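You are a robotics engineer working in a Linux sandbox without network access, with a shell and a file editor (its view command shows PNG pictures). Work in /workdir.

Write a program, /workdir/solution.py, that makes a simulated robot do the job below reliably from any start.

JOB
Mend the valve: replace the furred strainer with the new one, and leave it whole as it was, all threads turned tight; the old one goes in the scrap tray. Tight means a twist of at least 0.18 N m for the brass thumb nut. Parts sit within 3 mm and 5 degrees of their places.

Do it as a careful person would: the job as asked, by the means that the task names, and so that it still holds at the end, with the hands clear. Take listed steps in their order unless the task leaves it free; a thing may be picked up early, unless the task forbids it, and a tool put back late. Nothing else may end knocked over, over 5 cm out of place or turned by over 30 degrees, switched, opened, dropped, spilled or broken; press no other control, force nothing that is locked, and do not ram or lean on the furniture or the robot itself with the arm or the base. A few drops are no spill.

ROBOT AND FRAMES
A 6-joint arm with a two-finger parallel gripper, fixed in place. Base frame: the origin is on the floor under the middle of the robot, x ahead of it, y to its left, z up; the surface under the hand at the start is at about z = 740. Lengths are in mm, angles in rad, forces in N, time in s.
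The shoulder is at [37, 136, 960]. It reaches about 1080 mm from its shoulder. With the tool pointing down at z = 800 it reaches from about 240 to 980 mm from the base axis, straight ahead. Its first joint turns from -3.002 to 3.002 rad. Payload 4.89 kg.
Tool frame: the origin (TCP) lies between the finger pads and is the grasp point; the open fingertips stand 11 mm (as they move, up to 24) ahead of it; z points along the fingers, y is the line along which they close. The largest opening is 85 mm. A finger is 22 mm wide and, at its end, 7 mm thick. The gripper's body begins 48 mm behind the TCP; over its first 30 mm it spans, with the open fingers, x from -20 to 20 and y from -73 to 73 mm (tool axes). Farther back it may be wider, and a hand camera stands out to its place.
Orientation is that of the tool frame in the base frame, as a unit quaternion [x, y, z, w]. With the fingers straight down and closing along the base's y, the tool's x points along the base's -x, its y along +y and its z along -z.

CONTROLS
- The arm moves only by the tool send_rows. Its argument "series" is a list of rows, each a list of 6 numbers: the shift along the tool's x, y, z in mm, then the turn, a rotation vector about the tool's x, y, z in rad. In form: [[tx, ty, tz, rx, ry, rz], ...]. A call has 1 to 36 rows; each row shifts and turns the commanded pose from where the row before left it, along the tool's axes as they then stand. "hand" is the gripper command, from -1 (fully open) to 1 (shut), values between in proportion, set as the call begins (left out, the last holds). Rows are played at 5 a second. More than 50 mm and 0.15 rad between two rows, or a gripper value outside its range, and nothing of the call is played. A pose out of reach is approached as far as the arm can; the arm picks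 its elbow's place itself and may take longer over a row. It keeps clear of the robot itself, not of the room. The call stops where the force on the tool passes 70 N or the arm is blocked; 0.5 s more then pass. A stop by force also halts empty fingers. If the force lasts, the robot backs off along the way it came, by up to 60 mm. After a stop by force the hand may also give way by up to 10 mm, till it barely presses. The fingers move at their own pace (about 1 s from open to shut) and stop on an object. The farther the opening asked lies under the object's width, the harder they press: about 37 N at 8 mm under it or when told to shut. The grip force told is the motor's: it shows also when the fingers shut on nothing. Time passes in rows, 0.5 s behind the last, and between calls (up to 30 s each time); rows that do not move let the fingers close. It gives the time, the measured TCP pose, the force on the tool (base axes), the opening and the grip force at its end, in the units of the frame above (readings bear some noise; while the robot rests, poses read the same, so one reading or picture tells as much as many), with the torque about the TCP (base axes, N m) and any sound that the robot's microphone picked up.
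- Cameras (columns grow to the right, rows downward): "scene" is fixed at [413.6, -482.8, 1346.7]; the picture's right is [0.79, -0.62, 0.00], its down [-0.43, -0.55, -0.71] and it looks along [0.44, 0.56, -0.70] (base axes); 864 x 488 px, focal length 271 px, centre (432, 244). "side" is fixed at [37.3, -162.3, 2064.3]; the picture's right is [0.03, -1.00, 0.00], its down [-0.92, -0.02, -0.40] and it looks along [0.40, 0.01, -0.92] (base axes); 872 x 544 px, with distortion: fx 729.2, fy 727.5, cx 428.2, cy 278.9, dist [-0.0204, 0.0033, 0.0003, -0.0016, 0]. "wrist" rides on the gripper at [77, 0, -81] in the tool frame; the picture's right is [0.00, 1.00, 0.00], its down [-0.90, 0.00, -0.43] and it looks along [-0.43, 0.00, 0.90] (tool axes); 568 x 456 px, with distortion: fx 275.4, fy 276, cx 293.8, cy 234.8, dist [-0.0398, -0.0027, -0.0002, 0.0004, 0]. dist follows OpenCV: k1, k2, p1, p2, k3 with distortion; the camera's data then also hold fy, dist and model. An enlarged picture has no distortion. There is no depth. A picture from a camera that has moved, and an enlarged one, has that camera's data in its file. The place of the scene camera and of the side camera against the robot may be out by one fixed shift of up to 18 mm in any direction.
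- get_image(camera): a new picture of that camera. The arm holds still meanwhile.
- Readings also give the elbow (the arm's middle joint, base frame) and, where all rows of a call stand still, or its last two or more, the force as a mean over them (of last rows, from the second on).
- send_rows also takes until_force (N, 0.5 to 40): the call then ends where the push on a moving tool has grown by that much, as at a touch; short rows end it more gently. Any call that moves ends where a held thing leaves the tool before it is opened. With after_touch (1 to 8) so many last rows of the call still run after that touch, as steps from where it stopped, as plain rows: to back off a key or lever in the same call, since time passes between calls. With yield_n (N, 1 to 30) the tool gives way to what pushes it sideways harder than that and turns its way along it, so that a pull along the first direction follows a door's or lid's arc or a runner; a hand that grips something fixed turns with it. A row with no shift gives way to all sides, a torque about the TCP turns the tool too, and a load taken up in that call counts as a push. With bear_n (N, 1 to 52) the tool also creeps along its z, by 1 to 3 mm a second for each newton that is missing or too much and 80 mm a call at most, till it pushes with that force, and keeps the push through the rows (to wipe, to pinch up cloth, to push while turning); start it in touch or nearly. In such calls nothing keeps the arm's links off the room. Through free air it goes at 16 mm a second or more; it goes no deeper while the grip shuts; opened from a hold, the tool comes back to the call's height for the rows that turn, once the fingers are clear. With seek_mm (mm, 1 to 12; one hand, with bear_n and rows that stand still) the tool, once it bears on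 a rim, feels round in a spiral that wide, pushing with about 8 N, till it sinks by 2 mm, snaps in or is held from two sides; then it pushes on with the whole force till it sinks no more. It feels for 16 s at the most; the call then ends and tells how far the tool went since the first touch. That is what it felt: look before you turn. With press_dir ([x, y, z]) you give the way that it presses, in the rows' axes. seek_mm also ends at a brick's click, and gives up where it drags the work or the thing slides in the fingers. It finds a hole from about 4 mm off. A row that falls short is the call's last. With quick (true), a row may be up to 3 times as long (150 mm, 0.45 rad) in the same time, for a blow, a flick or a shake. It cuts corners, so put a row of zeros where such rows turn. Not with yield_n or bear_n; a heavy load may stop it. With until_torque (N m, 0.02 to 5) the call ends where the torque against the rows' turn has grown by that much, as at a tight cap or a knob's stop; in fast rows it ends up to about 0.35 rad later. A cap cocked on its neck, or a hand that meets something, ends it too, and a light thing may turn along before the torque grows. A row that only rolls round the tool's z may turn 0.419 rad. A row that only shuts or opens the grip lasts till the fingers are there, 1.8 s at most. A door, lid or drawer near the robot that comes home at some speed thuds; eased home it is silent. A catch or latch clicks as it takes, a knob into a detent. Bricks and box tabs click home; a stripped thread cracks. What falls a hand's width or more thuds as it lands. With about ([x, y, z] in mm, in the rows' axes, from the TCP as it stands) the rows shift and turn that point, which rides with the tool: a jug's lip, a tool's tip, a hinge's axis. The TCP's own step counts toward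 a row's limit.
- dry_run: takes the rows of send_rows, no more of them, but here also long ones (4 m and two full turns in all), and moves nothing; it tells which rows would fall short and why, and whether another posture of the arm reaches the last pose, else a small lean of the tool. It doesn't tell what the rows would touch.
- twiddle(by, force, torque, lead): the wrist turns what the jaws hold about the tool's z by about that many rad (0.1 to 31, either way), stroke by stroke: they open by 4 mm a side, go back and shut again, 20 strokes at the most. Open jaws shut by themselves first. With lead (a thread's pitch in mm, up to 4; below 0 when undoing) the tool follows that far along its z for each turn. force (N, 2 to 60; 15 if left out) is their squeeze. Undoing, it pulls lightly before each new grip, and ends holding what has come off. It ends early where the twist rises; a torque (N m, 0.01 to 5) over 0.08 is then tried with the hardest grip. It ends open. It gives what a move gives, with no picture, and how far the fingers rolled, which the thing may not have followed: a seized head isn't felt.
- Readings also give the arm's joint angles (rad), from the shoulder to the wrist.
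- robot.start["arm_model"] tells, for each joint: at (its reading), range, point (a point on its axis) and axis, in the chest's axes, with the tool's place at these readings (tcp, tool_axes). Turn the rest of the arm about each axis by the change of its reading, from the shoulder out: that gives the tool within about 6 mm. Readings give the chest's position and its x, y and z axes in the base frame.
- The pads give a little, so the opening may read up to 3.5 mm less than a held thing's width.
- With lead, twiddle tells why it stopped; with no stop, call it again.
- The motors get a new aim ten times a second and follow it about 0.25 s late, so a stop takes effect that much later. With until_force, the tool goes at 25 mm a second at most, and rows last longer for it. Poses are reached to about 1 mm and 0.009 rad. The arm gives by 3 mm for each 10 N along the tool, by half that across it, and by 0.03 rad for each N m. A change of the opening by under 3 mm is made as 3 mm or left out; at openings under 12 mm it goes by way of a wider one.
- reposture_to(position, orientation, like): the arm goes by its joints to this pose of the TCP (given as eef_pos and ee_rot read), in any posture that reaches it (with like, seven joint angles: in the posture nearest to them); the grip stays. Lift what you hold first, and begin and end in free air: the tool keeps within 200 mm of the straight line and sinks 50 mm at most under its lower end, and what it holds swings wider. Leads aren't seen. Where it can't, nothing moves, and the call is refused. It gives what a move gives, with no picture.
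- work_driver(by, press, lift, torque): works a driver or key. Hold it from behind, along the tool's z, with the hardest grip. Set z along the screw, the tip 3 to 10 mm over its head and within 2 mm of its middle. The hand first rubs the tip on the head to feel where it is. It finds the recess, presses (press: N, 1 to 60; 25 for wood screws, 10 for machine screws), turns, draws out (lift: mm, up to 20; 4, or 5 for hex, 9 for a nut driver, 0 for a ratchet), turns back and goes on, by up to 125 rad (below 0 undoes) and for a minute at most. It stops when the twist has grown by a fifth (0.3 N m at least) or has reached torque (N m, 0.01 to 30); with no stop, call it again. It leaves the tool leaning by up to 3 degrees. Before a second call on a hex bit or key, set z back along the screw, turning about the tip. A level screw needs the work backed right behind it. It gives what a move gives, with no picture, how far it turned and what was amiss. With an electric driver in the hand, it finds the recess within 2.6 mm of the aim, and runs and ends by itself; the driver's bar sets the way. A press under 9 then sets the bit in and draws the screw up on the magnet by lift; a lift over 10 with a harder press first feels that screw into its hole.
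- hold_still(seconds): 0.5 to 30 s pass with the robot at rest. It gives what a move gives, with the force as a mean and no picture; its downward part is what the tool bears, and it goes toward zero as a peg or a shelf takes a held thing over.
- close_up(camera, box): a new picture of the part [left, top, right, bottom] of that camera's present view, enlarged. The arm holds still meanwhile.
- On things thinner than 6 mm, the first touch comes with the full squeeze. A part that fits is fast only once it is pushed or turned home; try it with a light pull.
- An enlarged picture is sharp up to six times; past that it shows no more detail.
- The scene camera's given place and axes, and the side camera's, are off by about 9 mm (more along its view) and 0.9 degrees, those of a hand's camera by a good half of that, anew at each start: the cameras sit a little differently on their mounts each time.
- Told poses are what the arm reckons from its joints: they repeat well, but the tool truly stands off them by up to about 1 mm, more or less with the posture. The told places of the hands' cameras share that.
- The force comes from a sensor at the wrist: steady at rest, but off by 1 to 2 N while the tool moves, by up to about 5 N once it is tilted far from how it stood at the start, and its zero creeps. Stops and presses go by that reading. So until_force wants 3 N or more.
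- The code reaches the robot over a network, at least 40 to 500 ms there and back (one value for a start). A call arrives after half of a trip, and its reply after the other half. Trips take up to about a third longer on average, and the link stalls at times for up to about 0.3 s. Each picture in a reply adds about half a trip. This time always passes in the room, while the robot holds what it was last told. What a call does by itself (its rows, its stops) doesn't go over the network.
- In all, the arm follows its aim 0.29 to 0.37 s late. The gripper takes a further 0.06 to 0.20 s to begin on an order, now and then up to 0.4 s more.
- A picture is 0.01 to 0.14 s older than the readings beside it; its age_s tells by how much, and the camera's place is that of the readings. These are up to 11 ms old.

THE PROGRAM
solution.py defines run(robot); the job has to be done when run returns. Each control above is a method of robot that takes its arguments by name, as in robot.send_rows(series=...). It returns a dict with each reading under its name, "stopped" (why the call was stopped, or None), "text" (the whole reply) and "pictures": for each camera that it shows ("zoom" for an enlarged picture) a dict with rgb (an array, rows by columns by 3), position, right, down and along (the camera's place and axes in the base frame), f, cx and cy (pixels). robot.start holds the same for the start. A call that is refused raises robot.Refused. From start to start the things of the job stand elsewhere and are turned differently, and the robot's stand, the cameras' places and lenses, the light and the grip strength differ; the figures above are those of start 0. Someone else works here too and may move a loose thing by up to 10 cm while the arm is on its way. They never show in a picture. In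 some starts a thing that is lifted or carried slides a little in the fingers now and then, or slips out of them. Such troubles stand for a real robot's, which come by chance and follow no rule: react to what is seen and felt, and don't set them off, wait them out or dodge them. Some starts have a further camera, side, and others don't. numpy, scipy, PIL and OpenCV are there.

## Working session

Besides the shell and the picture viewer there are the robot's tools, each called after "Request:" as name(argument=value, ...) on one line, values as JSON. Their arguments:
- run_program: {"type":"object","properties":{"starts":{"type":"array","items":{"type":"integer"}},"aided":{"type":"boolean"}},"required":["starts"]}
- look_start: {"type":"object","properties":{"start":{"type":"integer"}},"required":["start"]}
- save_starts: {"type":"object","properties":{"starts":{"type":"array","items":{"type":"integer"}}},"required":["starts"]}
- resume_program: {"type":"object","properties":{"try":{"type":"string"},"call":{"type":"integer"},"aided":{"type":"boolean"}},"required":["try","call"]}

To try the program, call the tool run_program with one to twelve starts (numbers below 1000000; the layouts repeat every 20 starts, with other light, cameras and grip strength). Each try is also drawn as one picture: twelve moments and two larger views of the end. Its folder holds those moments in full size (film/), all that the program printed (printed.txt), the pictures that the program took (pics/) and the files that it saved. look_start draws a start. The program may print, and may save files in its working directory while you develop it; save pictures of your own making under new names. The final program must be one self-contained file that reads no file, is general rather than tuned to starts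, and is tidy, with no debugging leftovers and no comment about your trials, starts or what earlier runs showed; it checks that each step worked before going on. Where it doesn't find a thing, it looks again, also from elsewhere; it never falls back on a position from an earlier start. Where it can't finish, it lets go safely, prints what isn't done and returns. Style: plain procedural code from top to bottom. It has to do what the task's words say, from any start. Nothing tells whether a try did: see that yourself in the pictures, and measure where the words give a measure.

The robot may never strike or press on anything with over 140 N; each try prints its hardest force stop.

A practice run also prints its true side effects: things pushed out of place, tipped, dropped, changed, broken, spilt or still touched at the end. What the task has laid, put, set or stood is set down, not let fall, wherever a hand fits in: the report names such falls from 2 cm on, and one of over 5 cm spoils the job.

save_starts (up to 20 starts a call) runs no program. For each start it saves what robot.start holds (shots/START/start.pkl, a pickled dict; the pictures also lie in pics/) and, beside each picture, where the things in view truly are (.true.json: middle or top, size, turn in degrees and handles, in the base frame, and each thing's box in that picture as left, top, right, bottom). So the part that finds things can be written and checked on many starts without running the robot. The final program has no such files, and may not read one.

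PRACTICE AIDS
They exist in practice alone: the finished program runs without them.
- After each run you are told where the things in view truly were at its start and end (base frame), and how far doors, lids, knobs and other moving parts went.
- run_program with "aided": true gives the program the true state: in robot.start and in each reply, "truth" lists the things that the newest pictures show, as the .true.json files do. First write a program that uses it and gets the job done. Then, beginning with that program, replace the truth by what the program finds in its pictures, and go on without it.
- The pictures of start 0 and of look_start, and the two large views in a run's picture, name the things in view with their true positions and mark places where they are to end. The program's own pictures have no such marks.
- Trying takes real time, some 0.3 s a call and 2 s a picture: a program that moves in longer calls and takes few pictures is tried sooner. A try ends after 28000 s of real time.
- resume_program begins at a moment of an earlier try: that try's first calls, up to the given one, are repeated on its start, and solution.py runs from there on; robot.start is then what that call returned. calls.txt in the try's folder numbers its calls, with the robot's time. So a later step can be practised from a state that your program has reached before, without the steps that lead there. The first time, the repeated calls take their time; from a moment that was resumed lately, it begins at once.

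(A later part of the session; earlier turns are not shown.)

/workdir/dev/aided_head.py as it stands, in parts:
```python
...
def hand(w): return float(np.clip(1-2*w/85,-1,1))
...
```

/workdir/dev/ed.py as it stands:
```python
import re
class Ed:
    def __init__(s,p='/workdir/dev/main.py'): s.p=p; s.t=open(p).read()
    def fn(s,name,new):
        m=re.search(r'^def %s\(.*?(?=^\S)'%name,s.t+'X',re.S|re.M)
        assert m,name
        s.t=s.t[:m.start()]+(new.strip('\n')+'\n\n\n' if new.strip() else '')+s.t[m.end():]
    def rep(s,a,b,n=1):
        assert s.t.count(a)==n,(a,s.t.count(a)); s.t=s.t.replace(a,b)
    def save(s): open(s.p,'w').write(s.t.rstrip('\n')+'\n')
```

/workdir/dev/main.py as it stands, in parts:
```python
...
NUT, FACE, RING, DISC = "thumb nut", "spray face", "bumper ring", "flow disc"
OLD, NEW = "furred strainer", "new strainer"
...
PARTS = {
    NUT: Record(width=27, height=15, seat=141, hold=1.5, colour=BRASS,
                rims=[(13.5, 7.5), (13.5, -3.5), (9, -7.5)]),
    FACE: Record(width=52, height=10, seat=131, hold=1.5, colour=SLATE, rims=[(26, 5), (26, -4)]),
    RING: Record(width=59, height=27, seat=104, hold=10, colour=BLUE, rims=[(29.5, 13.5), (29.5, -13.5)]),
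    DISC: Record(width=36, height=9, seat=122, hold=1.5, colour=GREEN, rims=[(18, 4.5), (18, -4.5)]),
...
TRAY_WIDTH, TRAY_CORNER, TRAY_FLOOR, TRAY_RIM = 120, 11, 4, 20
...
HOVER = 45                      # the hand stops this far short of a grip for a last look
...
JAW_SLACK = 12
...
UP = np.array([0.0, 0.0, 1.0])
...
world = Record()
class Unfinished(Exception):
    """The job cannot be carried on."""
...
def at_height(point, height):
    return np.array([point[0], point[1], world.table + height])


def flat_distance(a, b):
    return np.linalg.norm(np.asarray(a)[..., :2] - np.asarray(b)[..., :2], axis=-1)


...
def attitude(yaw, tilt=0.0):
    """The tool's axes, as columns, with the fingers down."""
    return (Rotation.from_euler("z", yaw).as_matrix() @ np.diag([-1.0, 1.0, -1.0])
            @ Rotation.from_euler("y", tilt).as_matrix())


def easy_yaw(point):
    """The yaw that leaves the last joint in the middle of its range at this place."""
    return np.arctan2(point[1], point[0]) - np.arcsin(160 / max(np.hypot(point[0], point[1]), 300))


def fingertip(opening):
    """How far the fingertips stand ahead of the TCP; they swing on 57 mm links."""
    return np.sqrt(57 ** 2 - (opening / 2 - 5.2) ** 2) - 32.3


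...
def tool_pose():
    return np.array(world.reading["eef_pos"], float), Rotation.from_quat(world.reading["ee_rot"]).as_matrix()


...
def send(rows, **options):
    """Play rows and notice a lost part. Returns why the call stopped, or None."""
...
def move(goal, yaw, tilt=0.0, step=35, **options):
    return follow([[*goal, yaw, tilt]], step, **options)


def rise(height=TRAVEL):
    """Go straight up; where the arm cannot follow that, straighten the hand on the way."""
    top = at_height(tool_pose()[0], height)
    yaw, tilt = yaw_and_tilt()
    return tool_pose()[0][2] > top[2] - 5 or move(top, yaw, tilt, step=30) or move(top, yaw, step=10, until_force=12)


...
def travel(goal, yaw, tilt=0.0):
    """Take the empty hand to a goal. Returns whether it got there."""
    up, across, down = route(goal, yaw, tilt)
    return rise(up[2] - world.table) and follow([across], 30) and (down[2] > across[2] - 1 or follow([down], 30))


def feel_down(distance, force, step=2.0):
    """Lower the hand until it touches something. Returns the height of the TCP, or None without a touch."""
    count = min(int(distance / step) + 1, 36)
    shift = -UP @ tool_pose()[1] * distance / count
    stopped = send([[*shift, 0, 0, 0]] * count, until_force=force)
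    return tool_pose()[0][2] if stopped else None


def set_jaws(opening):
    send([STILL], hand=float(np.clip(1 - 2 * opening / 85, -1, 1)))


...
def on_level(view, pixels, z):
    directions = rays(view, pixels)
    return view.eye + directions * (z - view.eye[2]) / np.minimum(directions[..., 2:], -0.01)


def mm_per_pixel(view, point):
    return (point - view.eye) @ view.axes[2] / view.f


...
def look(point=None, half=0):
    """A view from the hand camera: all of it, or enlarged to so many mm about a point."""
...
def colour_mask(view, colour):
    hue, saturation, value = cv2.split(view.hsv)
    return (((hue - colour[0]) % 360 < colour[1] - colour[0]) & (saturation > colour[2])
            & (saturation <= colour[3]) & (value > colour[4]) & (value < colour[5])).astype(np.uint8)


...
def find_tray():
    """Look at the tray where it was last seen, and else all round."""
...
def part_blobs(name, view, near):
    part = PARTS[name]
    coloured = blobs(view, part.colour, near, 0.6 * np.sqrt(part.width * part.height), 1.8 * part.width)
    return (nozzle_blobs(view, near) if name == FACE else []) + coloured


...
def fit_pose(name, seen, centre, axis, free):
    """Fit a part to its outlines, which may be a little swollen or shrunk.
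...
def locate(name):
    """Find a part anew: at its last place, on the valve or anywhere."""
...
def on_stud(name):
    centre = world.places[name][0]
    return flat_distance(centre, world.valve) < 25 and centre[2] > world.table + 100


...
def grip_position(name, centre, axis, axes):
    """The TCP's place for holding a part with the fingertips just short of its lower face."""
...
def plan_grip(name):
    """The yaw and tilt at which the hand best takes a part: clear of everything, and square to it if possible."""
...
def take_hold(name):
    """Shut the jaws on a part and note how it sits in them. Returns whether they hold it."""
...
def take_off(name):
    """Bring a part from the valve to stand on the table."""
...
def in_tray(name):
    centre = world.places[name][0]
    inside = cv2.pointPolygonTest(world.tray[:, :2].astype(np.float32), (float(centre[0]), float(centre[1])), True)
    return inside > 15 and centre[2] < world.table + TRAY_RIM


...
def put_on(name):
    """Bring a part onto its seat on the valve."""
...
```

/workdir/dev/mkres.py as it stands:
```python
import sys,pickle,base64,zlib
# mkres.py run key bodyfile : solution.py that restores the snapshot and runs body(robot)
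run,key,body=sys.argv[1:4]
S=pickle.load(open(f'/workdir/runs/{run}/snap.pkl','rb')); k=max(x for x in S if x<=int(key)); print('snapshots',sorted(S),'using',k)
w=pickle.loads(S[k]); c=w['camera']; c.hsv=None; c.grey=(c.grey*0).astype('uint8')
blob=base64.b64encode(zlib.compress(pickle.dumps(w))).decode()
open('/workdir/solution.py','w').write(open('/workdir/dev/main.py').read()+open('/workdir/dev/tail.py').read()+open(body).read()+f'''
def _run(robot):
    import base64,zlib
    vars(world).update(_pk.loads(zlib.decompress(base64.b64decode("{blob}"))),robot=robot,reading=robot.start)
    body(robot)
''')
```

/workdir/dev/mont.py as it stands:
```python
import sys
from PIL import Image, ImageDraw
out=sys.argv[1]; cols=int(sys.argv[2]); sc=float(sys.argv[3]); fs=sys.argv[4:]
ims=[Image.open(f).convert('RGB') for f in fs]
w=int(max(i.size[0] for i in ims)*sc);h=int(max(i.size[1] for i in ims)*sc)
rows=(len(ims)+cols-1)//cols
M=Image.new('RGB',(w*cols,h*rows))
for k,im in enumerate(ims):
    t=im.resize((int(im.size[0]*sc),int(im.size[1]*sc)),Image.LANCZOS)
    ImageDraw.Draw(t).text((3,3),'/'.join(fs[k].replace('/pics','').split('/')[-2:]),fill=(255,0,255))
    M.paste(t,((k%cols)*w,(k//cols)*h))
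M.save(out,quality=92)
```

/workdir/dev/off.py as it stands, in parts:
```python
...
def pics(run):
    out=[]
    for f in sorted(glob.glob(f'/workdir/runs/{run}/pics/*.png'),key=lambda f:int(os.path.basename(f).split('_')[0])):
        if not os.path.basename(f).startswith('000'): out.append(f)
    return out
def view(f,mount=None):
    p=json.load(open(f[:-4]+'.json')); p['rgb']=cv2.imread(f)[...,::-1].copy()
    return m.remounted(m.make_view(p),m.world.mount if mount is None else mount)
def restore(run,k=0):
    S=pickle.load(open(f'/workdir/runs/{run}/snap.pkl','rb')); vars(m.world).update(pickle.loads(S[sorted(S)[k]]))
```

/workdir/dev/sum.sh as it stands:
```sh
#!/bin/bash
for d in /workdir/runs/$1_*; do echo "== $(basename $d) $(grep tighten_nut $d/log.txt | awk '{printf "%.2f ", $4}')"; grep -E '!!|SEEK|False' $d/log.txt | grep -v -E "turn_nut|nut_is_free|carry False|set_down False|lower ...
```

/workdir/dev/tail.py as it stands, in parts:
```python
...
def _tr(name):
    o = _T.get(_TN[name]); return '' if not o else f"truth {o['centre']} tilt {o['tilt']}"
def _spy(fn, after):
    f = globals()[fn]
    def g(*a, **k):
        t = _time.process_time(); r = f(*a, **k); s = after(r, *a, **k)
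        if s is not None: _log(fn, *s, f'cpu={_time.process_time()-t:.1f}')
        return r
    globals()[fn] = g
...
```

```bash
cd /workdir && dev/sum.sh 029; ls runs/029_start138; cat runs/029_start138/printed.txt | head; grep -n "" runs/029_start138/log.txt | sed -n '60,140p' | cut -c1-200
```

```text
== 029_start135 0.30 
[118 t=204]    !! STRESS valve thumb nut [549. 100.] 177 -0.0
[212 t=375]    !! STRESS card flow disc [620.  38.] 105 -0.0
[261 t=463]    !! STRESS card new strainer [616.  38.] 96 -0.0
[281 t=496]    !! STRESS part new strainer [ 516. -166.] 65 -0.24
[304 t=535]    !! STRESS tray new strainer [ 513. -148.] 75 0.46
== 029_start136 0.31 
[145 t=251]    !! STRESS valve bumper ring [729.  36.] 139 -0.0
[231 t=414]    !! STRESS valve flow disc [610. -19.] 153 -0.0
[237 t=423] measure flow disc False [609.9  -19.9  749.94] truth [442, -3, 744] tilt 0 
      +1 more
[261 t=469]    !! STRESS valve flow disc [708.  45.] 141 -0.0
[285 t=507]    !! STRESS part flow disc [ 582. -242.] 61 0.0
[302 t=539] pick flow disc False None 48.5 0.2 truth [592, -242, 748] tilt 180 
[318 t=563] pick flow disc False None 48.5 0.2 truth [592, -242, 748] tilt 180 
[362 t=643]    !! STRESS part flow disc [761. -22.] 110 -0.28
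== 029_start137 0.30 
[226 t=427]    !! STRESS valve flow disc [725.  15.] 135 0.0
[237 t=448] pick flow disc False None 48.4 0.0 truth [727, 12, 744] tilt 0 
[258 t=496]    !! STRESS part flow disc [491. -29.] 66 0.42
[280 t=537]    !! STRESS valve flow disc [625. -39.] 148 0.0
[300 t=571]    !! STRESS tray flow disc [ 537. -219.] 63 -0.47
[343 t=654]    !! STRESS part flow disc [648. 219.] 87 0.4
== 029_start138 
[146 t=262]    !! STRESS tray bumper ring [ 563. -146.] 65 -0.14
[228 t=415]    !! STRESS tray new strainer [ 571. -174.] 64 0.02
[234 t=425] measure new strainer False [ 571.3  -175.    749.44] truth [529, -160, 753] tilt 180 
[249 t=454] pick new strainer False None 51.9 0.1 truth [529, -160, 753] tilt 180 
[263 t=478] pick new strainer False None 51.9 0.0 truth [529, -160, 753] tilt 180 
[279 t=506] pick new strainer False None 51.9 0.1 truth [529, -160, 753] tilt 180 
[293 t=530] pick new strainer False None 51.9 0.1 truth [529, -160, 753] tilt 180 
[307 t=553] pick new strainer False None 51.9 0.2 truth [529, -160, 753] tilt 180 
[323 t=581] pick new strainer False None 51.9 0.0 truth [529, -160, 753] tilt 180 
[337 t=604] pick new strainer False None 51.9 0.1 truth [529, -160, 753] tilt 180 
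[351 t=628] pick new strainer False None 51.9 0.0 truth [529, -160, 753] tilt 180 
[367 t=656] pick new strainer False None 51.9 0.1 truth [529, -159, 753] tilt 180 
[381 t=680] pick new strainer False None 51.9 0.1 truth [529, -159, 753] tilt 180 
[395 t=703] pick new strainer False None 51.9 0.2 truth [529, -159, 753] tilt 180 
[411 t=731] pick new strainer False None 52.5 0.0 truth [529, -160, 753] tilt 180 
== 029_start139 
[146 t=246]    !! STRESS valve bumper ring [604. 119.] 139 -0.0
[228 t=393]    !! STRESS tray new strainer [ 520. -178.] 65 -0.08
[294 t=514]    !! STRESS part new strainer [467. -44.] 60 0.0
[314 t=545]    !! STRESS valve new strainer [546.  -2.] 145 -0.0
[324 t=562] measure new strainer False [546.5  -42.41 747.81] truth [546, -42, 749] tilt 180 
      +8 more
== 029_start140 
[118 t=205]    !! STRESS tray thumb nut [ 474. -428.] 62 0.2
[136 t=242] pick thumb nut False None 39.4 0.1 truth [451, -383, 751] tilt 180 
[155 t=279] pick thumb nut False None 43.7 0.0 truth [452, -383, 751] tilt 180 
[169 t=303] pick thumb nut False None 39.8 0.0 truth [452, -383, 751] tilt 180 
[189 t=339] pick thumb nut False None 42.9 0.0 truth [454, -383, 751] tilt 180 
[205 t=365] pick thumb nut False None 39.8 0.1 truth [454, -383, 751] tilt 180 
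[222 t=394] pick thumb nut False None 39.8 0.1 truth [454, -384, 751] tilt 180 
[239 t=417] pick thumb nut False None 39.4 0.0 truth [454, -384, 751] tilt 180 
[255 t=445] pick thumb nut False None 38.6 0.1 truth [454, -384, 751] tilt 180 
[272 t=468] pick thumb nut False None 38.6 0.0 truth [454, -385, 751] tilt 180 
[286 t=495] pick thumb nut False None 38.6 0.2 truth [454, -385, 751] tilt 180 
[302 t=526] pick thumb nut False None 39.4 0.1 truth [454, -385, 751] tilt 180 
== 029_start143 0.29 
[117 t=203]    !! STRESS part thumb nut [ 547. -754.] 173 0.39
[262 t=301]    !! STRESS valve thumb nut [ 614. -655.] 179 -0.0
[268 t=310] measure thumb nut False [ 617.3  -660.8   750.34] truth [504, -478, 747] tilt 0 
      +2 more
[413 t=584]    !! STRESS tray flow disc [ 256. -698.] 62 -0.23
[476 t=697]    !! STRESS card bumper ring [ 557. -737.] 139 -0.0
[515 t=766]    !! STRESS valve spray face [ 496. -646.] 171 0.0
== 029_start147 0.29 
[204 t=423]    !! STRESS tray new strainer [ 550. -210.] 69 -0.4
[222 t=462] pick new strainer False None 52.0 0.1 truth [506, -200, 763] tilt 90 
[236 t=491] pick new strainer False None 52.0 0.1 truth [506, -200, 763] tilt 90 
[260 t=540]    !! STRESS card new strainer [710.   2.] 99 -0.0
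[325 t=679]    !! STRESS part flow disc [ 499. -260.] 63 0.26
[349 t=735]    !! STRESS part flow disc [459. 223.] 75 -0.0
[373 t=783]    !! STRESS part flow disc [494. 191.] 76 0.0
[409 t=862]    !!  row 5: DROP None [479.4, 115.5, 805.5] [-1.2, -0.4, -0.4] 49.3
[430 t=898]    !!  row 7: DROP None [485.2, 93.5, 831.9] [-1, -0.1, -0.4] 48.3
calls.txt
film
film.png
log.txt
pics
printed.txt
snap.pkl
solution.py
Stopped: the new strainer could not be picked up. Not done: put on the new strainer, put on the flow disc, put on the bumper ring, put on the spray face, tighten the thumb nut.
60:[171 t=307] set_down True [551.9 316.7 801.8] cpu=0.1
61:[171 t=307] take_off bumper ring cpu=1.2
62:[171 t=307] plan_grip flow disc 0.0 0.0 cpu=0.0
63:[179 t=321] pick flow disc True [-0.56  0.   19.67] 35.7 29.2 truth [609.0, 60.0, 867.0] tilt 0 cpu=0.0
64:[182 t=328] carry True [636.9, 303.6, 777.3] -0.0 cpu=0.0
65:[183 t=331] feel_down 763.7 [0.0, 0.6, 0.8] cpu=0.0
66:[185 t=334] set_down True [636.5 303.8 795.5] cpu=0.1
67:[185 t=334] take_off flow disc cpu=0.2
68:[188 t=340] tray_outline [ 559.93 -128.97  759.44] None cpu=0.0
69:[188 t=340] plan_grip furred strainer 0.0 0.0 cpu=0.0
70:[195 t=353] pick furred strainer True [-0.27 -0.   18.86] 39.3 33.4 truth [609.0, 61.0, 853.0] tilt 0 cpu=0.0
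71:[198 t=359] carry True [560.7, -130.1, 784.3] 0.0 cpu=0.0
72:[199 t=362] feel_down 771.3 [-0.6, 1.1, 1.5] cpu=0.0
73:[201 t=365] set_down True [ 560.4 -129.4  803.4] cpu=0.0
74:[207 t=375] fit_part    furred strainer [ 560.46 -129.07  752.71] [0. 0. 1.] 0.19 cpu=0.0
75:[207 t=375] measure furred strainer True [ 559.93 -128.97  752.49] truth [561.0, -130.0, 753.0] tilt 0 cpu=0.1
76:[210 t=380] tray_outline [ 559.99 -128.91  759.44] None cpu=0.0
77:[210 t=380] scrap furred strainer cpu=0.2
78:[215 t=389] fit_part    new strainer [506.62 187.6  747.94] [0. 0. 1.] 0.21 cpu=0.0
79:[215 t=389] fit_part    new strainer [635.53 220.62 747.7 ] [0. 0. 1.] 7.43 cpu=0.6
80:[215 t=389] measure new strainer True [506.59 187.7  748.17] truth [507.0, 188.0, 749.0] tilt 0 cpu=0.7
81:[216 t=389] plan_grip new strainer 0.0 0.0 cpu=0.4
82:[220 t=398] fit_pose    hover new strainer [0.21 0.24 0.  ] 0.12 truth [507.0, 188.0, 749.0] tilt 0 cpu=0.0
83:[224 t=404] pick new strainer True [-0.36 -0.   18.46] 39.9 28.7 truth [507.0, 188.0, 749.0] tilt 0 cpu=0.4
84:[227 t=413] carry True [571.3, -175.0, 801.9] 0.0 cpu=0.0
85:[228 t=415]    !! STRESS tray new strainer [ 571. -174.] 64 0.02
86:[228 t=415] carry False [571.3, -174.9, 801.9] -0.0 cpu=0.0
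87:[228 t=415] lower_onto_stud new strainer False [ 571.3 -174.9  801.9] None truth [529.0, -160.0, 753.0] tilt 180 cpu=0.0
88:[234 t=425] fit_part    new strainer [ 527.91 -159.15  757.87] [0. 0. 1.] 1.86 cpu=0.4
89:[234 t=425] measure new strainer False [ 571.3  -175.    749.44] truth [529.0, -160.0, 753.0] tilt 180 cpu=0.4
90:[237 t=432] part_candidates new strainer [[529.0, -164.0, 748.0]] cpu=0.0
91:[241 t=440] fit_part    new strainer [ 527.72 -159.33  755.66] [0. 0. 1.] 1.39 cpu=0.5
92:[241 t=440] measure new strainer True [ 528.88 -164.49  748.44] truth [529.0, -160.0, 753.0] tilt 180 cpu=0.5
93:[244 t=448] tray_outline [ 560.11 -128.85  759.44] None cpu=0.0
94:[245 t=448] plan_grip new strainer 0.8 0.0 cpu=0.3
95:[249 t=454] fit_pose    hover new strainer [1.53 0.25 0.  ] 2.21 truth [529.0, -160.0, 753.0] tilt 180 cpu=0.0
96:[249 t=454] pick new strainer False None 51.9 0.1 truth [529.0, -160.0, 753.0] tilt 180 cpu=0.4
97:[255 t=465] fit_part    new strainer [ 527.74 -159.27  756.77] [0. 0. 1.] 1.72 cpu=0.5
98:[255 t=465] measure new strainer True [ 527.72 -159.33  755.66] truth [529.0, -160.0, 753.0] tilt 180 cpu=0.5
99:[258 t=471] tray_outline [ 559.86 -128.52  759.44] None cpu=0.0
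100:[259 t=471] plan_grip new strainer 0.8 0.0 cpu=0.3
101:[263 t=478] fit_pose    hover new strainer [0.66 0.09 0.  ] 2.3 truth [529.0, -160.0, 753.0] tilt 180 cpu=0.0
102:[263 t=478] pick new strainer False None 51.9 0.0 truth [529.0, -160.0, 753.0] tilt 180 cpu=0.4
103:[269 t=489] fit_part    new strainer [ 527.92 -159.25  755.37] [0. 0. 1.] 1.21 cpu=0.4
104:[269 t=489] measure new strainer True [ 527.74 -159.27  756.77] truth [529.0, -160.0, 753.0] tilt 180 cpu=0.4
105:[272 t=495] tray_outline [ 559.85 -128.53  759.44] None cpu=0.0
106:[273 t=495] plan_grip new strainer 0.8 0.0 cpu=0.3
107:[279 t=506] pick new strainer False None 51.9 0.1 truth [529.0, -160.0, 753.0] tilt 180 cpu=0.4
108:[285 t=516] fit_part    new strainer [ 527.91 -159.52  755.63] [0. 0. 1.] 1.59 cpu=0.4
109:[285 t=516] measure new strainer True [ 527.92 -159.25  755.37] truth [529.0, -160.0, 753.0] tilt 180 cpu=0.5
110:[288 t=523] tray_outline [ 560.23 -128.61  759.44] None cpu=0.0
111:[289 t=523] plan_grip new strainer 0.8 0.0 cpu=0.3
112:[293 t=530] fit_pose    hover new strainer [1.56 0.67 0.  ] 2.12 truth [529.0, -160.0, 753.0] tilt 180 cpu=0.0
113:[293 t=530] pick new strainer False None 51.9 0.1 truth [529.0, -160.0, 753.0] tilt 180 cpu=0.4
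114:[299 t=540] fit_part    new strainer [ 528.09 -159.41  756.  ] [0. 0. 1.] 1.67 cpu=0.4
115:[299 t=540] measure new strainer True [ 527.91 -159.52  755.63] truth [529.0, -160.0, 753.0] tilt 180 cpu=0.4
116:[302 t=546] tray_outline [ 560.11 -128.88  759.44] None cpu=0.0
117:[303 t=546] plan_grip new strainer 0.8 0.0 cpu=0.3
118:[307 t=553] fit_pose    hover new strainer [0.99 0.16 0.  ] 2.26 truth [529.0, -160.0, 753.0] tilt 180 cpu=0.0
119:[307 t=553] pick new strainer False None 51.9 0.2 truth [529.0, -160.0, 753.0] tilt 180 cpu=0.4
120:[313 t=564] fit_part    new strainer [ 527.87 -159.36  756.1 ] [0. 0. 1.] 1.73 cpu=0.4
121:[313 t=564] measure new strainer True [ 528.09 -159.41  756.  ] truth [529.0, -160.0, 753.0] tilt 180 cpu=0.5
122:[316 t=570] tray_outline [ 560.04 -128.8   759.44] None cpu=0.0
123:[317 t=570] plan_grip new strainer 0.8 0.0 cpu=0.3
124:[323 t=581] pick new strainer False None 51.9 0.0 truth [529.0, -160.0, 753.0] tilt 180 cpu=0.4
125:[329 t=592] fit_part    new strainer [ 528.12 -159.33  756.07] [0. 0. 1.] 1.62 cpu=0.4
126:[329 t=592] measure new strainer True [ 527.87 -159.36  756.1 ] truth [529.0, -160.0, 753.0] tilt 180 cpu=0.5
127:[332 t=598] tray_outline [ 560.32 -128.83  759.44] None cpu=0.0
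128:[333 t=598] plan_grip new strainer 0.8 0.0 cpu=0.4
129:[337 t=604] fit_pose    hover new strainer [1.09 0.26 0.  ] 2.22 truth [529.0, -160.0, 753.0] tilt 180 cpu=0.0
130:[337 t=604] pick new strainer False None 51.9 0.1 truth [529.0, -160.0, 753.0] tilt 180 cpu=0.4
131:[343 t=615] fit_part    new strainer [ 528.13 -159.09  755.63] [0. 0. 1.] 1.21 cpu=0.5
132:[343 t=615] measure new strainer True [ 528.12 -159.33  756.07] truth [529.0, -160.0, 753.0] tilt 180 cpu=0.5
133:[346 t=621] tray_outline [ 560.48 -128.48  759.44] None cpu=0.0
134:[347 t=621] plan_grip new strainer 0.8 0.0 cpu=0.4
135:[351 t=628] fit_pose    hover new strainer [1.23 0.23 0.  ] 2.18 truth [529.0, -160.0, 753.0] tilt 180 cpu=0.0
136:[351 t=628] pick new strainer False None 51.9 0.0 truth [529.0, -160.0, 753.0] tilt 180 cpu=0.4
137:[357 t=639] fit_part    new strainer [ 528.04 -159.12  756.46] [0. 0. 1.] 1.7 cpu=0.4
138:[357 t=639] measure new strainer True [ 528.13 -159.09  755.63] truth [529.0, -160.0, 753.0] tilt 180 cpu=0.4
139:[360 t=645] tray_outline [ 560.2  -128.68  759.44] None cpu=0.0
140:[361 t=645] plan_grip new strainer 0.8 0.0 cpu=0.4
```

```bash
cd /workdir && grep -n "" runs/029_start140/log.txt | sed -n '32,75p' | cut -c1-170; sed -n '125,156p' runs/029_start140/calls.txt | cut -c1-170; ls runs/029_start140/pics | sed -n '20,50p' | tr '\n' ' '
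```

```text
32:[105 t=179] nut_is_free False [0.0, -4.0, 0.6] [508.9, -91.7, 911.9] cpu=0.0
33:[112 t=192] turn_nut -4.0 [-0.08, 0.07, 0.0] [-2.7, -1.8, 0.4] [508.9, -90.9, 912.6] False cpu=0.0
34:[113 t=194] nut_is_free True [0.2, -0.4, -0.6] [509.2, -90.5, 922.8] cpu=0.0
35:[117 t=203] carry True [474.7, -430.8, 800.4] 0.0 cpu=0.0
36:[118 t=205]    !! STRESS tray thumb nut [ 474. -428.] 62 0.2
37:[118 t=205] carry False [474.7, -430.7, 800.4] 0.0 cpu=0.1
38:[118 t=205] set_down False [ 474.7 -430.7  800.4] cpu=0.1
39:[124 t=217] fit_part    thumb nut [ 450.02 -382.09  752.39] [ 0.24 -0.92 -0.3 ] 0.65 cpu=0.8
40:[128 t=228] fit_part    thumb nut [ 449.91 -382.9   751.46] [ 0.31 -0.31  0.9 ] 0.66 cpu=0.6
41:[128 t=228] measure thumb nut True [ 450.02 -382.09  752.39] truth [451.0, -383.0, 751.0] tilt 180 cpu=0.7
42:[128 t=228] measure thumb nut True [ 474.7  -430.8   749.54] truth [451.0, -383.0, 751.0] tilt 180 cpu=1.5
43:[131 t=236] tray_outline [ 488.34 -363.64  759.54] None cpu=0.0
44:[132 t=236] plan_grip thumb nut 0.3 -0.2 cpu=0.1
45:[136 t=242] fit_pose    hover thumb nut [ 0.12 -0.42  0.  ] 1.05 truth [451.0, -383.0, 751.0] tilt 180 cpu=0.0
46:[136 t=242] pick thumb nut False None 39.4 0.1 truth [451.0, -383.0, 751.0] tilt 180 cpu=0.1
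47:[142 t=252] fit_part    thumb nut [ 449.67 -383.13  750.7 ] [ 0.3  -0.31  0.9 ] 0.7 cpu=0.8
48:[142 t=252] measure thumb nut True [ 449.91 -382.9   751.46] truth [451.0, -383.0, 751.0] tilt 180 cpu=0.9
49:[145 t=260] tray_outline [ 488.11 -363.71  759.54] None cpu=0.0
50:[146 t=260] plan_grip thumb nut 0.0 -0.2 cpu=0.1
51:[155 t=279] pick thumb nut False None 43.7 0.0 truth [452.0, -383.0, 751.0] tilt 180 cpu=0.1
52:[161 t=289] fit_part    thumb nut [ 451.86 -384.03  750.41] [-0.14  0.4   0.91] 0.64 cpu=0.6
53:[161 t=289] measure thumb nut True [ 449.67 -383.13  750.7 ] truth [452.0, -383.0, 751.0] tilt 180 cpu=0.7
54:[164 t=296] tray_outline [ 484.17 -353.66  759.54] None cpu=0.0
55:[165 t=296] plan_grip thumb nut -0.2 -0.8 cpu=0.1
56:[169 t=303] pick thumb nut False None 39.8 0.0 truth [452.0, -383.0, 751.0] tilt 180 cpu=0.2
57:[175 t=313] fit_part    thumb nut [ 451.98 -383.69  750.92] [-0.21  0.36  0.91] 0.82 cpu=0.8
58:[175 t=313] measure thumb nut True [ 451.86 -384.03  750.41] truth [452.0, -383.0, 751.0] tilt 180 cpu=0.9
59:[178 t=320] tray_outline [ 484.1  -353.81  759.54] None cpu=0.0
60:[179 t=320] plan_grip thumb nut -0.1 0.2 cpu=0.1
61:[183 t=326] fit_pose    hover thumb nut [-0.01 -0.48  0.  ] 0.63 truth [452.0, -383.0, 751.0] tilt 180 cpu=0.0
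62:[189 t=339] pick thumb nut False None 42.9 0.0 truth [454.0, -383.0, 751.0] tilt 180 cpu=0.2
63:[195 t=349] fit_part    thumb nut [ 454.67 -383.33  754.51] [-0.34  0.3  -0.89] 0.85 cpu=0.7
64:[195 t=349] measure thumb nut True [ 451.97 -384.17  750.92] truth [454.0, -383.0, 751.0] tilt 180 cpu=0.8
65:[198 t=356] tray_outline [ 491.66 -359.05  759.54] None cpu=0.0
66:[199 t=356] plan_grip thumb nut 0.3 0.2 cpu=0.1
67:[205 t=365] pick thumb nut False None 39.8 0.1 truth [454.0, -383.0, 751.0] tilt 180 cpu=0.1
68:[211 t=375] fit_part    thumb nut [ 452.93 -382.9   750.57] [ 0.48 -0.11  0.87] 0.81 cpu=0.7
69:[211 t=375] measure thumb nut True [ 454.67 -383.33  754.51] truth [454.0, -383.0, 751.0] tilt 180 cpu=0.8
70:[214 t=381] tray_outline [ 491.15 -359.11  759.54] None cpu=0.0
71:[215 t=381] plan_grip thumb nut -2.2 0.0 cpu=0.1
72:[219 t=390] fit_pose    hover thumb nut [0.18 0.91 0.  ] 0.92 truth [454.0, -383.0, 751.0] tilt 180 cpu=0.0
73:[222 t=394] pick thumb nut False None 39.8 0.1 truth [454.0, -384.0, 751.0] tilt 180 cpu=0.1
74:[228 t=403] fit_part    thumb nut [ 454.37 -384.56  754.06] [-0.35  0.33 -0.88] 0.62 cpu=0.5
75:[228 t=403] measure thumb nut True [ 453.11 -381.99  750.57] truth [454.0, -384.0, 751.0] tilt 180 cpu=0.6
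125 224.0 s send_rows
126 224.1 s close_up
127 228.3 s send_rows
128 228.4 s close_up
129 230.6 s send_rows
130 235.8 s send_rows
131 236.1 s get_image
132 236.3 s dry_run
133 237.8 s send_rows
134 239.6 s send_rows
135 241.5 s send_rows
136 241.6 s close_up
137 243.4 s send_rows
138 245.4 s send_rows
139 247.9 s send_rows
140 248.0 s close_up
141 252.0 s send_rows
142 252.1 s close_up
143 254.3 s send_rows
144 259.5 s send_rows
145 259.6 s get_image
146 259.8 s dry_run
147 261.6 s send_rows
148 263.3 s send_rows
149 265.2 s send_rows
150 266.6 s send_rows
151 268.7 s send_rows
152 274.4 s send_rows
153 275.4 s send_rows
154 277.1 s send_rows
155 278.6 s send_rows
156 280.4 s send_rows
017_zoom.png 019_zoom.json 019_zoom.png 030_wrist.json 030_wrist.png 032_wrist.json 032_wrist.png 035_wrist.json 035_wrist.png 037_wrist.json 037_wrist.png 039_wrist.json 039_wrist.png 042_wrist.json 042_wrist.png 044_zoom.json 044_zoom.png 047_zoom.json 047_zoom.png 149_zoom.json 149_zoom.png 152_zoom.json 152_zoom.png 154_zoom.json 154_zoom.png 157_zoom.json 157_zoom.png 160_wrist.json 160_wrist.png 166_zoom.json 166_zoom.png 
```

```bash
cd /workdir && python3 dev/mont.py v/a.jpg 3 0.8 runs/029_start140/pics/149_zoom.png runs/029_start140/pics/154_zoom.png runs/029_start140/pics/157_zoom.png runs/029_start140/pics/160_wrist.png runs/029_start140/pics/166_zoom.png $(ls runs/029_start138/pics/*zoom.png | tail -1)
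```

```text
(no output)
```

View /workdir/v/a.jpg

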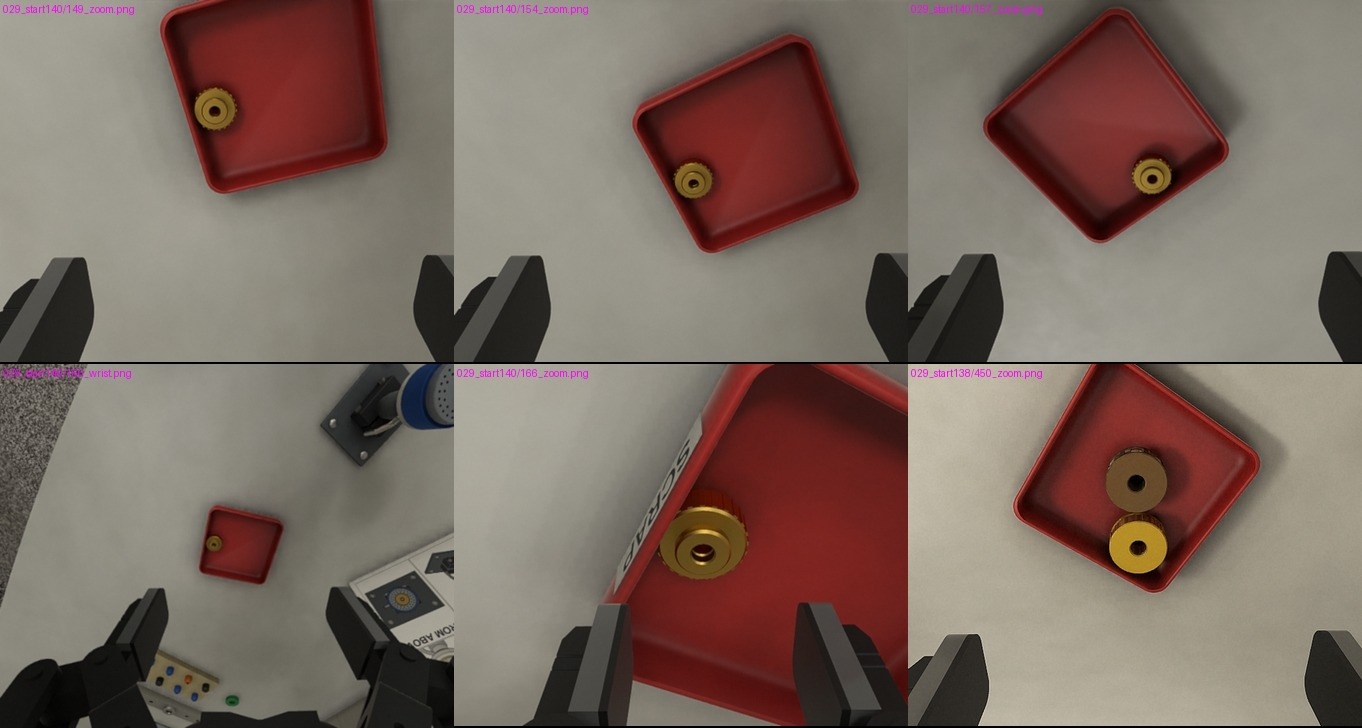

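```bash
cd /workdir/dev && cat > e1.py <<'EOF'
from ed import Ed
e=Ed()
e.fn('in_tray','')
e.rep('''# ---------------------------------------------------------------- picking up and setting down
''','''def in_tray(name):
    centre = world.places[name][0]
    inside = cv2.pointPolygonTest(world.tray[:, :2].astype(np.float32), (float(centre[0]), float(centre[1])), True)
    return inside > 10 and centre[2] < world.table + TRAY_FLOOR + PARTS[name].width / 2 + 8


# ---------------------------------------------------------------- picking up and setting down
''')
e.fn('pick','''
def drag_inward(name):
    """Draw a part away from the tray's wall with the shut fingertips on its top, to make room for the jaws."""
    centre, width = world.places[name][0], PARTS[name].width
    way = (world.tray.mean(axis=0) - centre) * [1, 1, 0]
    distance = np.linalg.norm(way)
    if distance > 18:
        rise()
        set_jaws(0)
        above = centre + way / distance * (width / 2 - 8) + (width / 2 + 10 + fingertip(0)) * UP
        if travel(above, easy_yaw(centre)) and feel_down(width / 2 + 10, 3) is not None:
            send([[*((distance - 12) / distance * way @ tool_pose()[1] / 12), 0, 0, 0]] * 12, bear_n=4)
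        rise()


def pick(name, check=True):
    """Take a part from its noted place, after a last close look. Returns whether it is in the hand."""
    centre, axis = world.places[name]
    if flat_distance(world.tray, centre).min() < 70:
        find_tray()
    yaw, tilt = plan_grip(name)
    axes = attitude(yaw, tilt)
    set_jaws(PARTS[name].width + JAW_SLACK)
    if not travel(grip_position(name, centre, axis, axes) - HOVER * axes[:, 2], yaw, tilt):
        return False
    if check and not on_stud(name):
        fits = [fit_pose(name, [blob], centre, axis, 2) for blob in part_blobs(name, look(centre, 55), centre)[:3]]
        best = min(fits, key=lambda fit: fit.error, default=None)
        if best is None or best.error > 1.0 or flat_distance(best.place[0], centre) > 4:
            return False
        world.places[name] = centre, axis = best.place
    position = grip_position(name, centre, axis, axes)
    move(position - 22 * axes[:, 2], yaw, tilt, step=12)
    short = 0
    if not move(position, yaw, tilt, step=4, until_force=8):
        short = np.linalg.norm(tool_pose()[0] - position)
        send([[0, 0, -2 if short < 8 else -25, 0, 0, 0]])
    if short < 8 and take_hold(name):
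        return True
    if in_tray(name):
        drag_inward(name)
    return False
''')
e.rep('''        if placed and in_tray(name):
            return
    raise Unfinished(f"the {name} could not be put in the tray")''','''        if placed and in_tray(name):
            return
    if not in_tray(name):
        raise Unfinished(f"the {name} could not be put in the tray")''')
e.save()
EOF
python3 e1.py && cat > b4.py <<'EOF'
_spy('drag_inward', lambda r, n: [n, world.reading['eef_pos'], _tr(n), _T.get('scrap tray', {}).get('top')])
def body(robot):
    world.held=None; world.places[NEW]=(at_height([529,-160],10),UP)
    put_on(NEW)
EOF
cd /workdir && python3 dev/mkres.py 029_start138 235 dev/b4.py; sed -n '226,236p' runs/029_start138/calls.txt
```

```text
snapshots [38, 119, 133, 171, 185, 210] using 210
226 406.8 s send_rows
227 413.2 s send_rows
228 415.4 s send_rows
229 416.7 s send_rows
230 418.7 s send_rows
231 420.1 s send_rows
232 420.3 s close_up
233 424.6 s send_rows
234 424.7 s close_up
235 427.2 s send_rows
236 432.0 s send_rows
```

Request:
resume_program(try="029_start138", call=230, aided=true)

```text
start 138: the program ran to its end; ended at 579 s after 81 calls; force stops 0; side effects: none; picture: runs/030_start138/film.png
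truly, at the start (base frame, mm): new strainer middle [507.0, 188.0, 749.0], turned 65.0 degrees; blue bumper ring middle [609.0, 60.0, 858.0], turned -90.0 degrees; spray face middle [609.0, 60.0, 876.0], turned -90.0 degrees; brass thumb nut middle [609.0, 60.0, 889.0], turned -90.0 degrees; scrap tray top [559.0, -128.0, 744.0], turned -80.0 degrees
truly, at the end (base frame, mm): new strainer middle [609.0, 60.0, 853.0], turned 14.0 degrees; flow disc middle [638.0, 304.0, 744.0], turned -68.0 degrees; blue bumper ring middle [553.0, 316.0, 754.0], turned -87.0 degrees; spray face middle [469.0, 66.0, 745.0], turned -92.0 degrees; brass thumb nut middle [636.0, 221.0, 747.0], turned 34.0 degrees; furred strainer middle [581.0, -111.0, 753.0], turned -117.0 degrees; scrap tray top [560.0, -128.0, 744.0], turned -80.0 degrees; leaflet middle [828.0, 124.0, 873.0], turned -95.0 degrees; scrap tray middle [560.0, -128.0, 752.0], turned -80.0 degrees
```

```bash
cd /workdir && cut -c1-170 runs/030_start138/log.txt; cat > dev/b4.py <<'EOF'
_spy('drag_inward', lambda r, n: [n, world.reading['eef_pos'], _tr(n), _T.get('scrap tray', {}).get('top')])
def body(robot):
    world.held=None; world.places[NUT]=(at_height([474,-430],10),UP)
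    locate(NUT); take_off(NUT)
EOF
python3 dev/mkres.py 029_start140 120 dev/b4.py
```

```text
[5 t=429] fit_part    new strainer [ 527.49 -158.71  758.01] [ 0.07 -0.54 -0.84] 0.69 cpu=0.6
[5 t=429] measure new strainer True [ 529.   -160.    749.44] truth [529.0, -160.0, 753.0] tilt 180 cpu=0.7
[8 t=436] tray_outline [ 559.99 -128.82  759.44] None cpu=0.0
[9 t=436] plan_grip new strainer 2.2 0.4 cpu=0.1
[13 t=445] fit_pose    hover new strainer [ 0.84 -0.86  0.  ] 0.74 truth [529.0, -160.0, 753.0] tilt 180 cpu=0.0
[21 t=464] feel_down 785.7 [-0.3, 0.8, 1.8] cpu=0.0
[23 t=469] drag_inward new strainer [559.0, -128.8, 948.6] truth [553.0, -138.0, 753.0] tilt 180 None cpu=0.0
[23 t=469] pick new strainer False None 0.0 27.6 truth [553.0, -138.0, 753.0] tilt 180 cpu=0.2
[28 t=477] fit_part    new strainer [ 552.07 -137.5   756.37] [0.26 0.14 0.96] 0.54 cpu=0.5
[32 t=484] fit_part    new strainer [ 552.34 -137.54  755.61] [0.28 0.22 0.94] 0.64 cpu=0.5
[32 t=484] measure new strainer True [ 552.07 -137.5   756.37] truth [553.0, -138.0, 753.0] tilt 180 cpu=0.6
[32 t=484] measure new strainer True [ 528.33 -159.57  758.01] truth [553.0, -138.0, 753.0] tilt 180 cpu=1.2
[35 t=487] tray_outline [ 560.88 -128.49  759.44] None cpu=0.0
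[36 t=487] plan_grip new strainer 1.2 0.2 cpu=0.1
[40 t=494] fit_pose    hover new strainer [0.98 0.27 0.  ] 0.78 truth [553.0, -138.0, 753.0] tilt 180 cpu=0.0
[44 t=500] pick new strainer True [ 2.74  0.   18.68] 39.6 27.6 truth [553.0, -138.0, 753.0] tilt 180 cpu=0.2
[47 t=506] carry True [745.2, -199.7, 781.3] 0.8 cpu=0.0
[48 t=508] feel_down 777.0 [0.1, 1.0, 0.4] cpu=0.0
[48 t=508] set_down False [ 745.1 -199.8  777. ] cpu=0.0
[52 t=521] carry True [431.5, 293.0, 782.2] -0.0 cpu=0.1
[53 t=523] feel_down 776.6 [-0.9, 1.4, 0.3] cpu=0.0
[53 t=523] set_down False [432.3 292.9 776.6] cpu=0.1
[56 t=529] carry True [493.1, -18.9, 781.3] 0.8 cpu=0.0
[57 t=531] feel_down 776.1 [-0.4, 1.2, 0.5] cpu=0.0
[59 t=534] set_down True [487.9 -21.8 807.9] cpu=0.0
[65 t=544] fit_part    new strainer [488.76 -22.57 747.75] [0. 0. 1.] 0.17 cpu=0.0
[65 t=544] measure new strainer True [492.71 -19.54 748.52] truth [489.0, -23.0, 749.0] tilt 180 cpu=0.1
[68 t=550] tray_outline [ 561.33 -129.1   759.44] None cpu=0.0
[69 t=550] plan_grip new strainer -0.2 0.0 cpu=0.5
[76 t=563] pick new strainer True [ 0.18  0.   19.16] 39.3 33.7 truth [489.0, -23.0, 749.0] tilt 180 cpu=0.5
[78 t=569] carry True [608.9, 60.3, 926.2] -0.41 cpu=0.0
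[79 t=576] feel_down 870.7 [0.1, 1.5, 1.3] cpu=0.0
[79 t=576] lower_onto_stud new strainer True [609.1  59.7 870.7] -0.9 truth [609.0, 60.0, 853.0] tilt 180 cpu=0.0
[81 t=579] put_on new strainer cpu=3.1
snapshots [38] using 38
```

Request:
resume_program(try="029_start140", call=120, aided=true)

```text
start 140: the program ran to its end; ended at 679 s after 251 calls; force stops 0; side effects: none; picture: runs/031_start140/film.png
truly, at the start (base frame, mm): new strainer middle [416.0, 70.0, 749.0], turned 71.0 degrees; blue bumper ring middle [509.0, -90.0, 858.0], turned -90.0 degrees; spray face middle [509.0, -90.0, 876.0], turned -90.0 degrees; brass thumb nut middle [509.0, -90.0, 889.0], turned -90.0 degrees; scrap tray top [488.0, -362.0, 744.0], turned -65.0 degrees
truly, at the end (base frame, mm): new strainer middle [416.0, 70.0, 749.0], turned 71.0 degrees; blue bumper ring middle [509.0, -90.0, 858.0], turned -90.0 degrees; spray face middle [509.0, -90.0, 876.0], turned -90.0 degrees; brass thumb nut middle [672.0, -25.0, 751.0], turned 163.0 degrees; scrap tray top [707.0, 3.0, 744.0], turned -61.0 degrees; scrap tray middle [707.0, 3.0, 752.0], turned -61.0 degrees; leaflet middle [864.0, -134.0, 873.0], turned -110.0 degrees
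```

```bash
cd /workdir && cut -c1-170 runs/031_start140/log.txt | grep -v -E "tray_outline|carry|feel_down|measure"
```

```text
[5 t=218] fit_part    thumb nut [ 450.75 -385.26  751.93] [-0.11  0.94  0.31] 0.66 cpu=0.7
[9 t=229] fit_part    thumb nut [ 449.78 -382.95  750.72] [ 0.27 -0.33  0.9 ] 0.65 cpu=0.8
[13 t=237] plan_grip thumb nut 0.0 -0.2 cpu=0.1
[17 t=242] fit_pose    hover thumb nut [ 0.82 -0.87  0.  ] 0.93 truth [451.0, -383.0, 751.0] tilt 180 cpu=0.0
[30 t=271] drag_inward thumb nut [481.8, -365.7, 949.8] truth [467.0, -377.0, 751.0] tilt 180 None cpu=0.0
[30 t=271] pick thumb nut False None 0.0 26.8 truth [467.0, -377.0, 751.0] tilt 180 cpu=0.2
[35 t=279] fit_part    thumb nut [ 465.94 -377.65  750.13] [0.04 0.42 0.91] 0.59 cpu=0.6
[39 t=286] plan_grip thumb nut -1.0 0.0 cpu=0.1
[43 t=293] fit_pose    hover thumb nut [0.38 0.24 0.  ] 0.72 truth [467.0, -377.0, 751.0] tilt 180 cpu=0.0
[53 t=313] drag_inward thumb nut [494.2, -351.9, 949.8] truth [474.0, -371.0, 751.0] tilt 180 None cpu=0.0
[53 t=313] pick thumb nut False None 0.0 29.0 truth [474.0, -371.0, 751.0] tilt 180 cpu=0.3
[58 t=321] fit_part    thumb nut [ 474.41 -372.16  754.19] [-0.37  0.29 -0.88] 0.7 cpu=0.8
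[62 t=328] plan_grip thumb nut 0.3 0.0 cpu=0.1
[75 t=354] drag_inward thumb nut [501.8, -347.0, 949.8] truth [481.0, -367.0, 751.0] tilt 180 None cpu=0.0
[75 t=354] pick thumb nut False None 0.0 26.1 truth [481.0, -367.0, 751.0] tilt 180 cpu=0.1
[80 t=362] fit_part    thumb nut [ 479.44 -366.52  750.98] [ 0.49 -0.12  0.86] 0.8 cpu=0.7
[84 t=368] plan_grip thumb nut 0.9 0.0 cpu=0.1
[88 t=374] fit_pose    hover thumb nut [0.48 0.13 0.  ] 0.9 truth [481.0, -367.0, 751.0] tilt 180 cpu=0.0
[98 t=394] drag_inward thumb nut [508.9, -343.3, 949.2] truth [486.0, -364.0, 751.0] tilt 180 None cpu=0.0
[98 t=394] pick thumb nut False None 0.0 28.6 truth [486.0, -364.0, 751.0] tilt 180 cpu=0.2
[103 t=403] fit_part    thumb nut [ 486.   -364.61  750.73] [-0.17  0.38  0.91] 0.67 cpu=0.7
[107 t=411] plan_grip thumb nut -0.1 0.2 cpu=0.1
[111 t=416] fit_pose    hover thumb nut [ 0.05 -0.22  0.  ] 0.42 truth [486.0, -364.0, 751.0] tilt 180 cpu=0.0
[124 t=445] drag_inward thumb nut [513.1, -340.7, 948.9] truth [503.0, -353.0, 751.0] tilt 180 None cpu=0.0
[124 t=445] pick thumb nut False None 0.0 28.8 truth [503.0, -353.0, 751.0] tilt 180 cpu=0.2
[129 t=453] fit_part    thumb nut [ 503.06 -353.85  754.25] [-0.36  0.32 -0.88] 0.71 cpu=0.7
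[133 t=460] plan_grip thumb nut 0.1 0.0 cpu=0.1
[146 t=485] drag_inward thumb nut [532.8, -330.2, 949.3] truth [514.0, -346.0, 751.0] tilt 180 None cpu=0.0
[146 t=485] pick thumb nut False None 0.0 29.1 truth [514.0, -346.0, 751.0] tilt 180 cpu=0.1
[151 t=492] fit_part    thumb nut [ 512.5  -345.7   751.01] [ 0.48 -0.16  0.86] 0.8 cpu=0.8
[155 t=499] plan_grip thumb nut 0.7 0.0 cpu=0.1
[159 t=505] fit_pose    hover thumb nut [0.29 0.15 0.  ] 0.81 truth [514.0, -346.0, 751.0] tilt 180 cpu=0.0
[169 t=525] drag_inward thumb nut [543.3, -323.0, 950.2] truth [525.0, -339.0, 751.0] tilt 180 None cpu=0.0
[169 t=525] pick thumb nut False None 0.0 29.4 truth [525.0, -339.0, 751.0] tilt 180 cpu=0.2
[174 t=533] fit_part    thumb nut [ 524.34 -340.76  750.04] [-0.06  0.41  0.91] 0.61 cpu=0.8
[178 t=541] plan_grip thumb nut -0.4 -0.8 cpu=0.1
[182 t=547] fit_pose    hover thumb nut [ 3.85 -5.51  0.  ] 5.63 truth [525.0, -339.0, 751.0] tilt 180 cpu=0.0
[182 t=547] pick thumb nut False None 38.6 0.0 truth [525.0, -339.0, 751.0] tilt 180 cpu=0.2
[188 t=558] fit_part    thumb nut [ 524.58 -340.45  750.67] [-0.08  0.41  0.91] 0.68 cpu=0.7
[192 t=566] plan_grip thumb nut -0.8 0.2 cpu=0.1
[205 t=592] drag_inward thumb nut [555.2, -317.5, 949.7] truth [534.0, -334.0, 751.0] tilt 180 None cpu=0.0
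[205 t=592] pick thumb nut False None 0.0 28.9 truth [534.0, -334.0, 751.0] tilt 180 cpu=0.2
[210 t=600] fit_part    thumb nut [ 533.04 -333.59  751.06] [ 0.35 -0.29  0.89] 0.76 cpu=0.8
[214 t=608] plan_grip thumb nut 0.1 -0.2 cpu=0.0
[218 t=613] fit_pose    hover thumb nut [ 0.75 -0.29  0.  ] 0.82 truth [534.0, -334.0, 751.0] tilt 180 cpu=0.0
[228 t=632] drag_inward thumb nut [563.2, -311.8, 949.8] truth [546.0, -328.0, 751.0] tilt 180 None cpu=0.0
[228 t=632] pick thumb nut False None 0.0 26.1 truth [546.0, -328.0, 751.0] tilt 180 cpu=0.2
[233 t=641] fit_part    thumb nut [ 545.58 -327.43  751.04] [ 0.27 -0.34  0.9 ] 0.6 cpu=1.0
[237 t=649] plan_grip thumb nut -0.2 -0.2 cpu=0.1
[241 t=655] fit_pose    hover thumb nut [ 0.35 -0.38  0.  ] 0.88 truth [546.0, -328.0, 751.0] tilt 180 cpu=0.0
[245 t=665] pick thumb nut True [ 7.84  0.   19.39] 28.9 35.8 truth [548.0, -327.0, 752.0] tilt 180 cpu=0.2
[251 t=679] set_down True [658.7  -4.9 795.1] cpu=0.1
[251 t=679] take_off thumb nut cpu=10.5
```

```bash
cd /workdir/dev && cat off.py && cat > t11.py <<'EOF'
from off import *
S=[]
for run,name,fs in (('029_start140',m.NUT,[154,157,166]),('030_start138',m.NEW,None),('029_start147',m.NEW,None)):
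    restore(run,-1) if run!='030_start138' else restore('029_start138',-1)
    P=[f for f in pics(run) if 'zoom' in f]
    if fs: P=[f for f in P if int(f.split('/')[-1][:3]) in fs]
    elif '147' in run:
        L=[l.split() for l in open(f'../runs/{run}/calls.txt')]
        k=sum(1 for x in L[:222] if x[3]=='close_up'); P=P[k-3:k]
    else: P=P[:3]
    for f in P:
        v=view(f); near=m.on_level(v,v.middle*0+np.array(v.grey.shape[::-1])/2,755)
        b=m.part_blobs(name,v,near)
        im=cv2.imread(f); mask=m.colour_mask(v,m.PARTS[name].colour)
        if not b: print('none',f); continue
        c=b[0].pixel.astype(int); r=int(32/m.mm_per_pixel(v,near))
        im=cv2.copyMakeBorder(im,r,r,r,r,cv2.BORDER_CONSTANT)
        crop=cv2.resize(im[c[1]:c[1]+2*r,c[0]:c[0]+2*r],(400,400),interpolation=cv2.INTER_CUBIC)
        cv2.polylines(crop,[((b[0].hull-c+r+.5)*200/r).astype(np.int32)],True,(255,255,0),1)
        S.append(crop)
while len(S)<9: S.append(S[0]*0)
cv2.imwrite('../v/a.jpg',np.vstack([np.hstack(S[i:i+3]) for i in (0,3,6)]))
EOF
python3 t11.py
```

```text
import main as m, pickle, json, glob, numpy as np, cv2, re, os
np.set_printoptions(precision=2,suppress=True,linewidth=200)
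def pics(run):
    out=[]
    for f in sorted(glob.glob(f'/workdir/runs/{run}/pics/*.png'),key=lambda f:int(os.path.basename(f).split('_')[0])):
        if not os.path.basename(f).startswith('000'): out.append(f)
    return out
def view(f,mount=None):
    p=json.load(open(f[:-4]+'.json')); p['rgb']=cv2.imread(f)[...,::-1].copy()
    return m.remounted(m.make_view(p),m.world.mount if mount is None else mount)
def restore(run,k=0):
    S=pickle.load(open(f'/workdir/runs/{run}/snap.pkl','rb')); vars(m.world).update(pickle.loads(S[sorted(S)[k]]))
```

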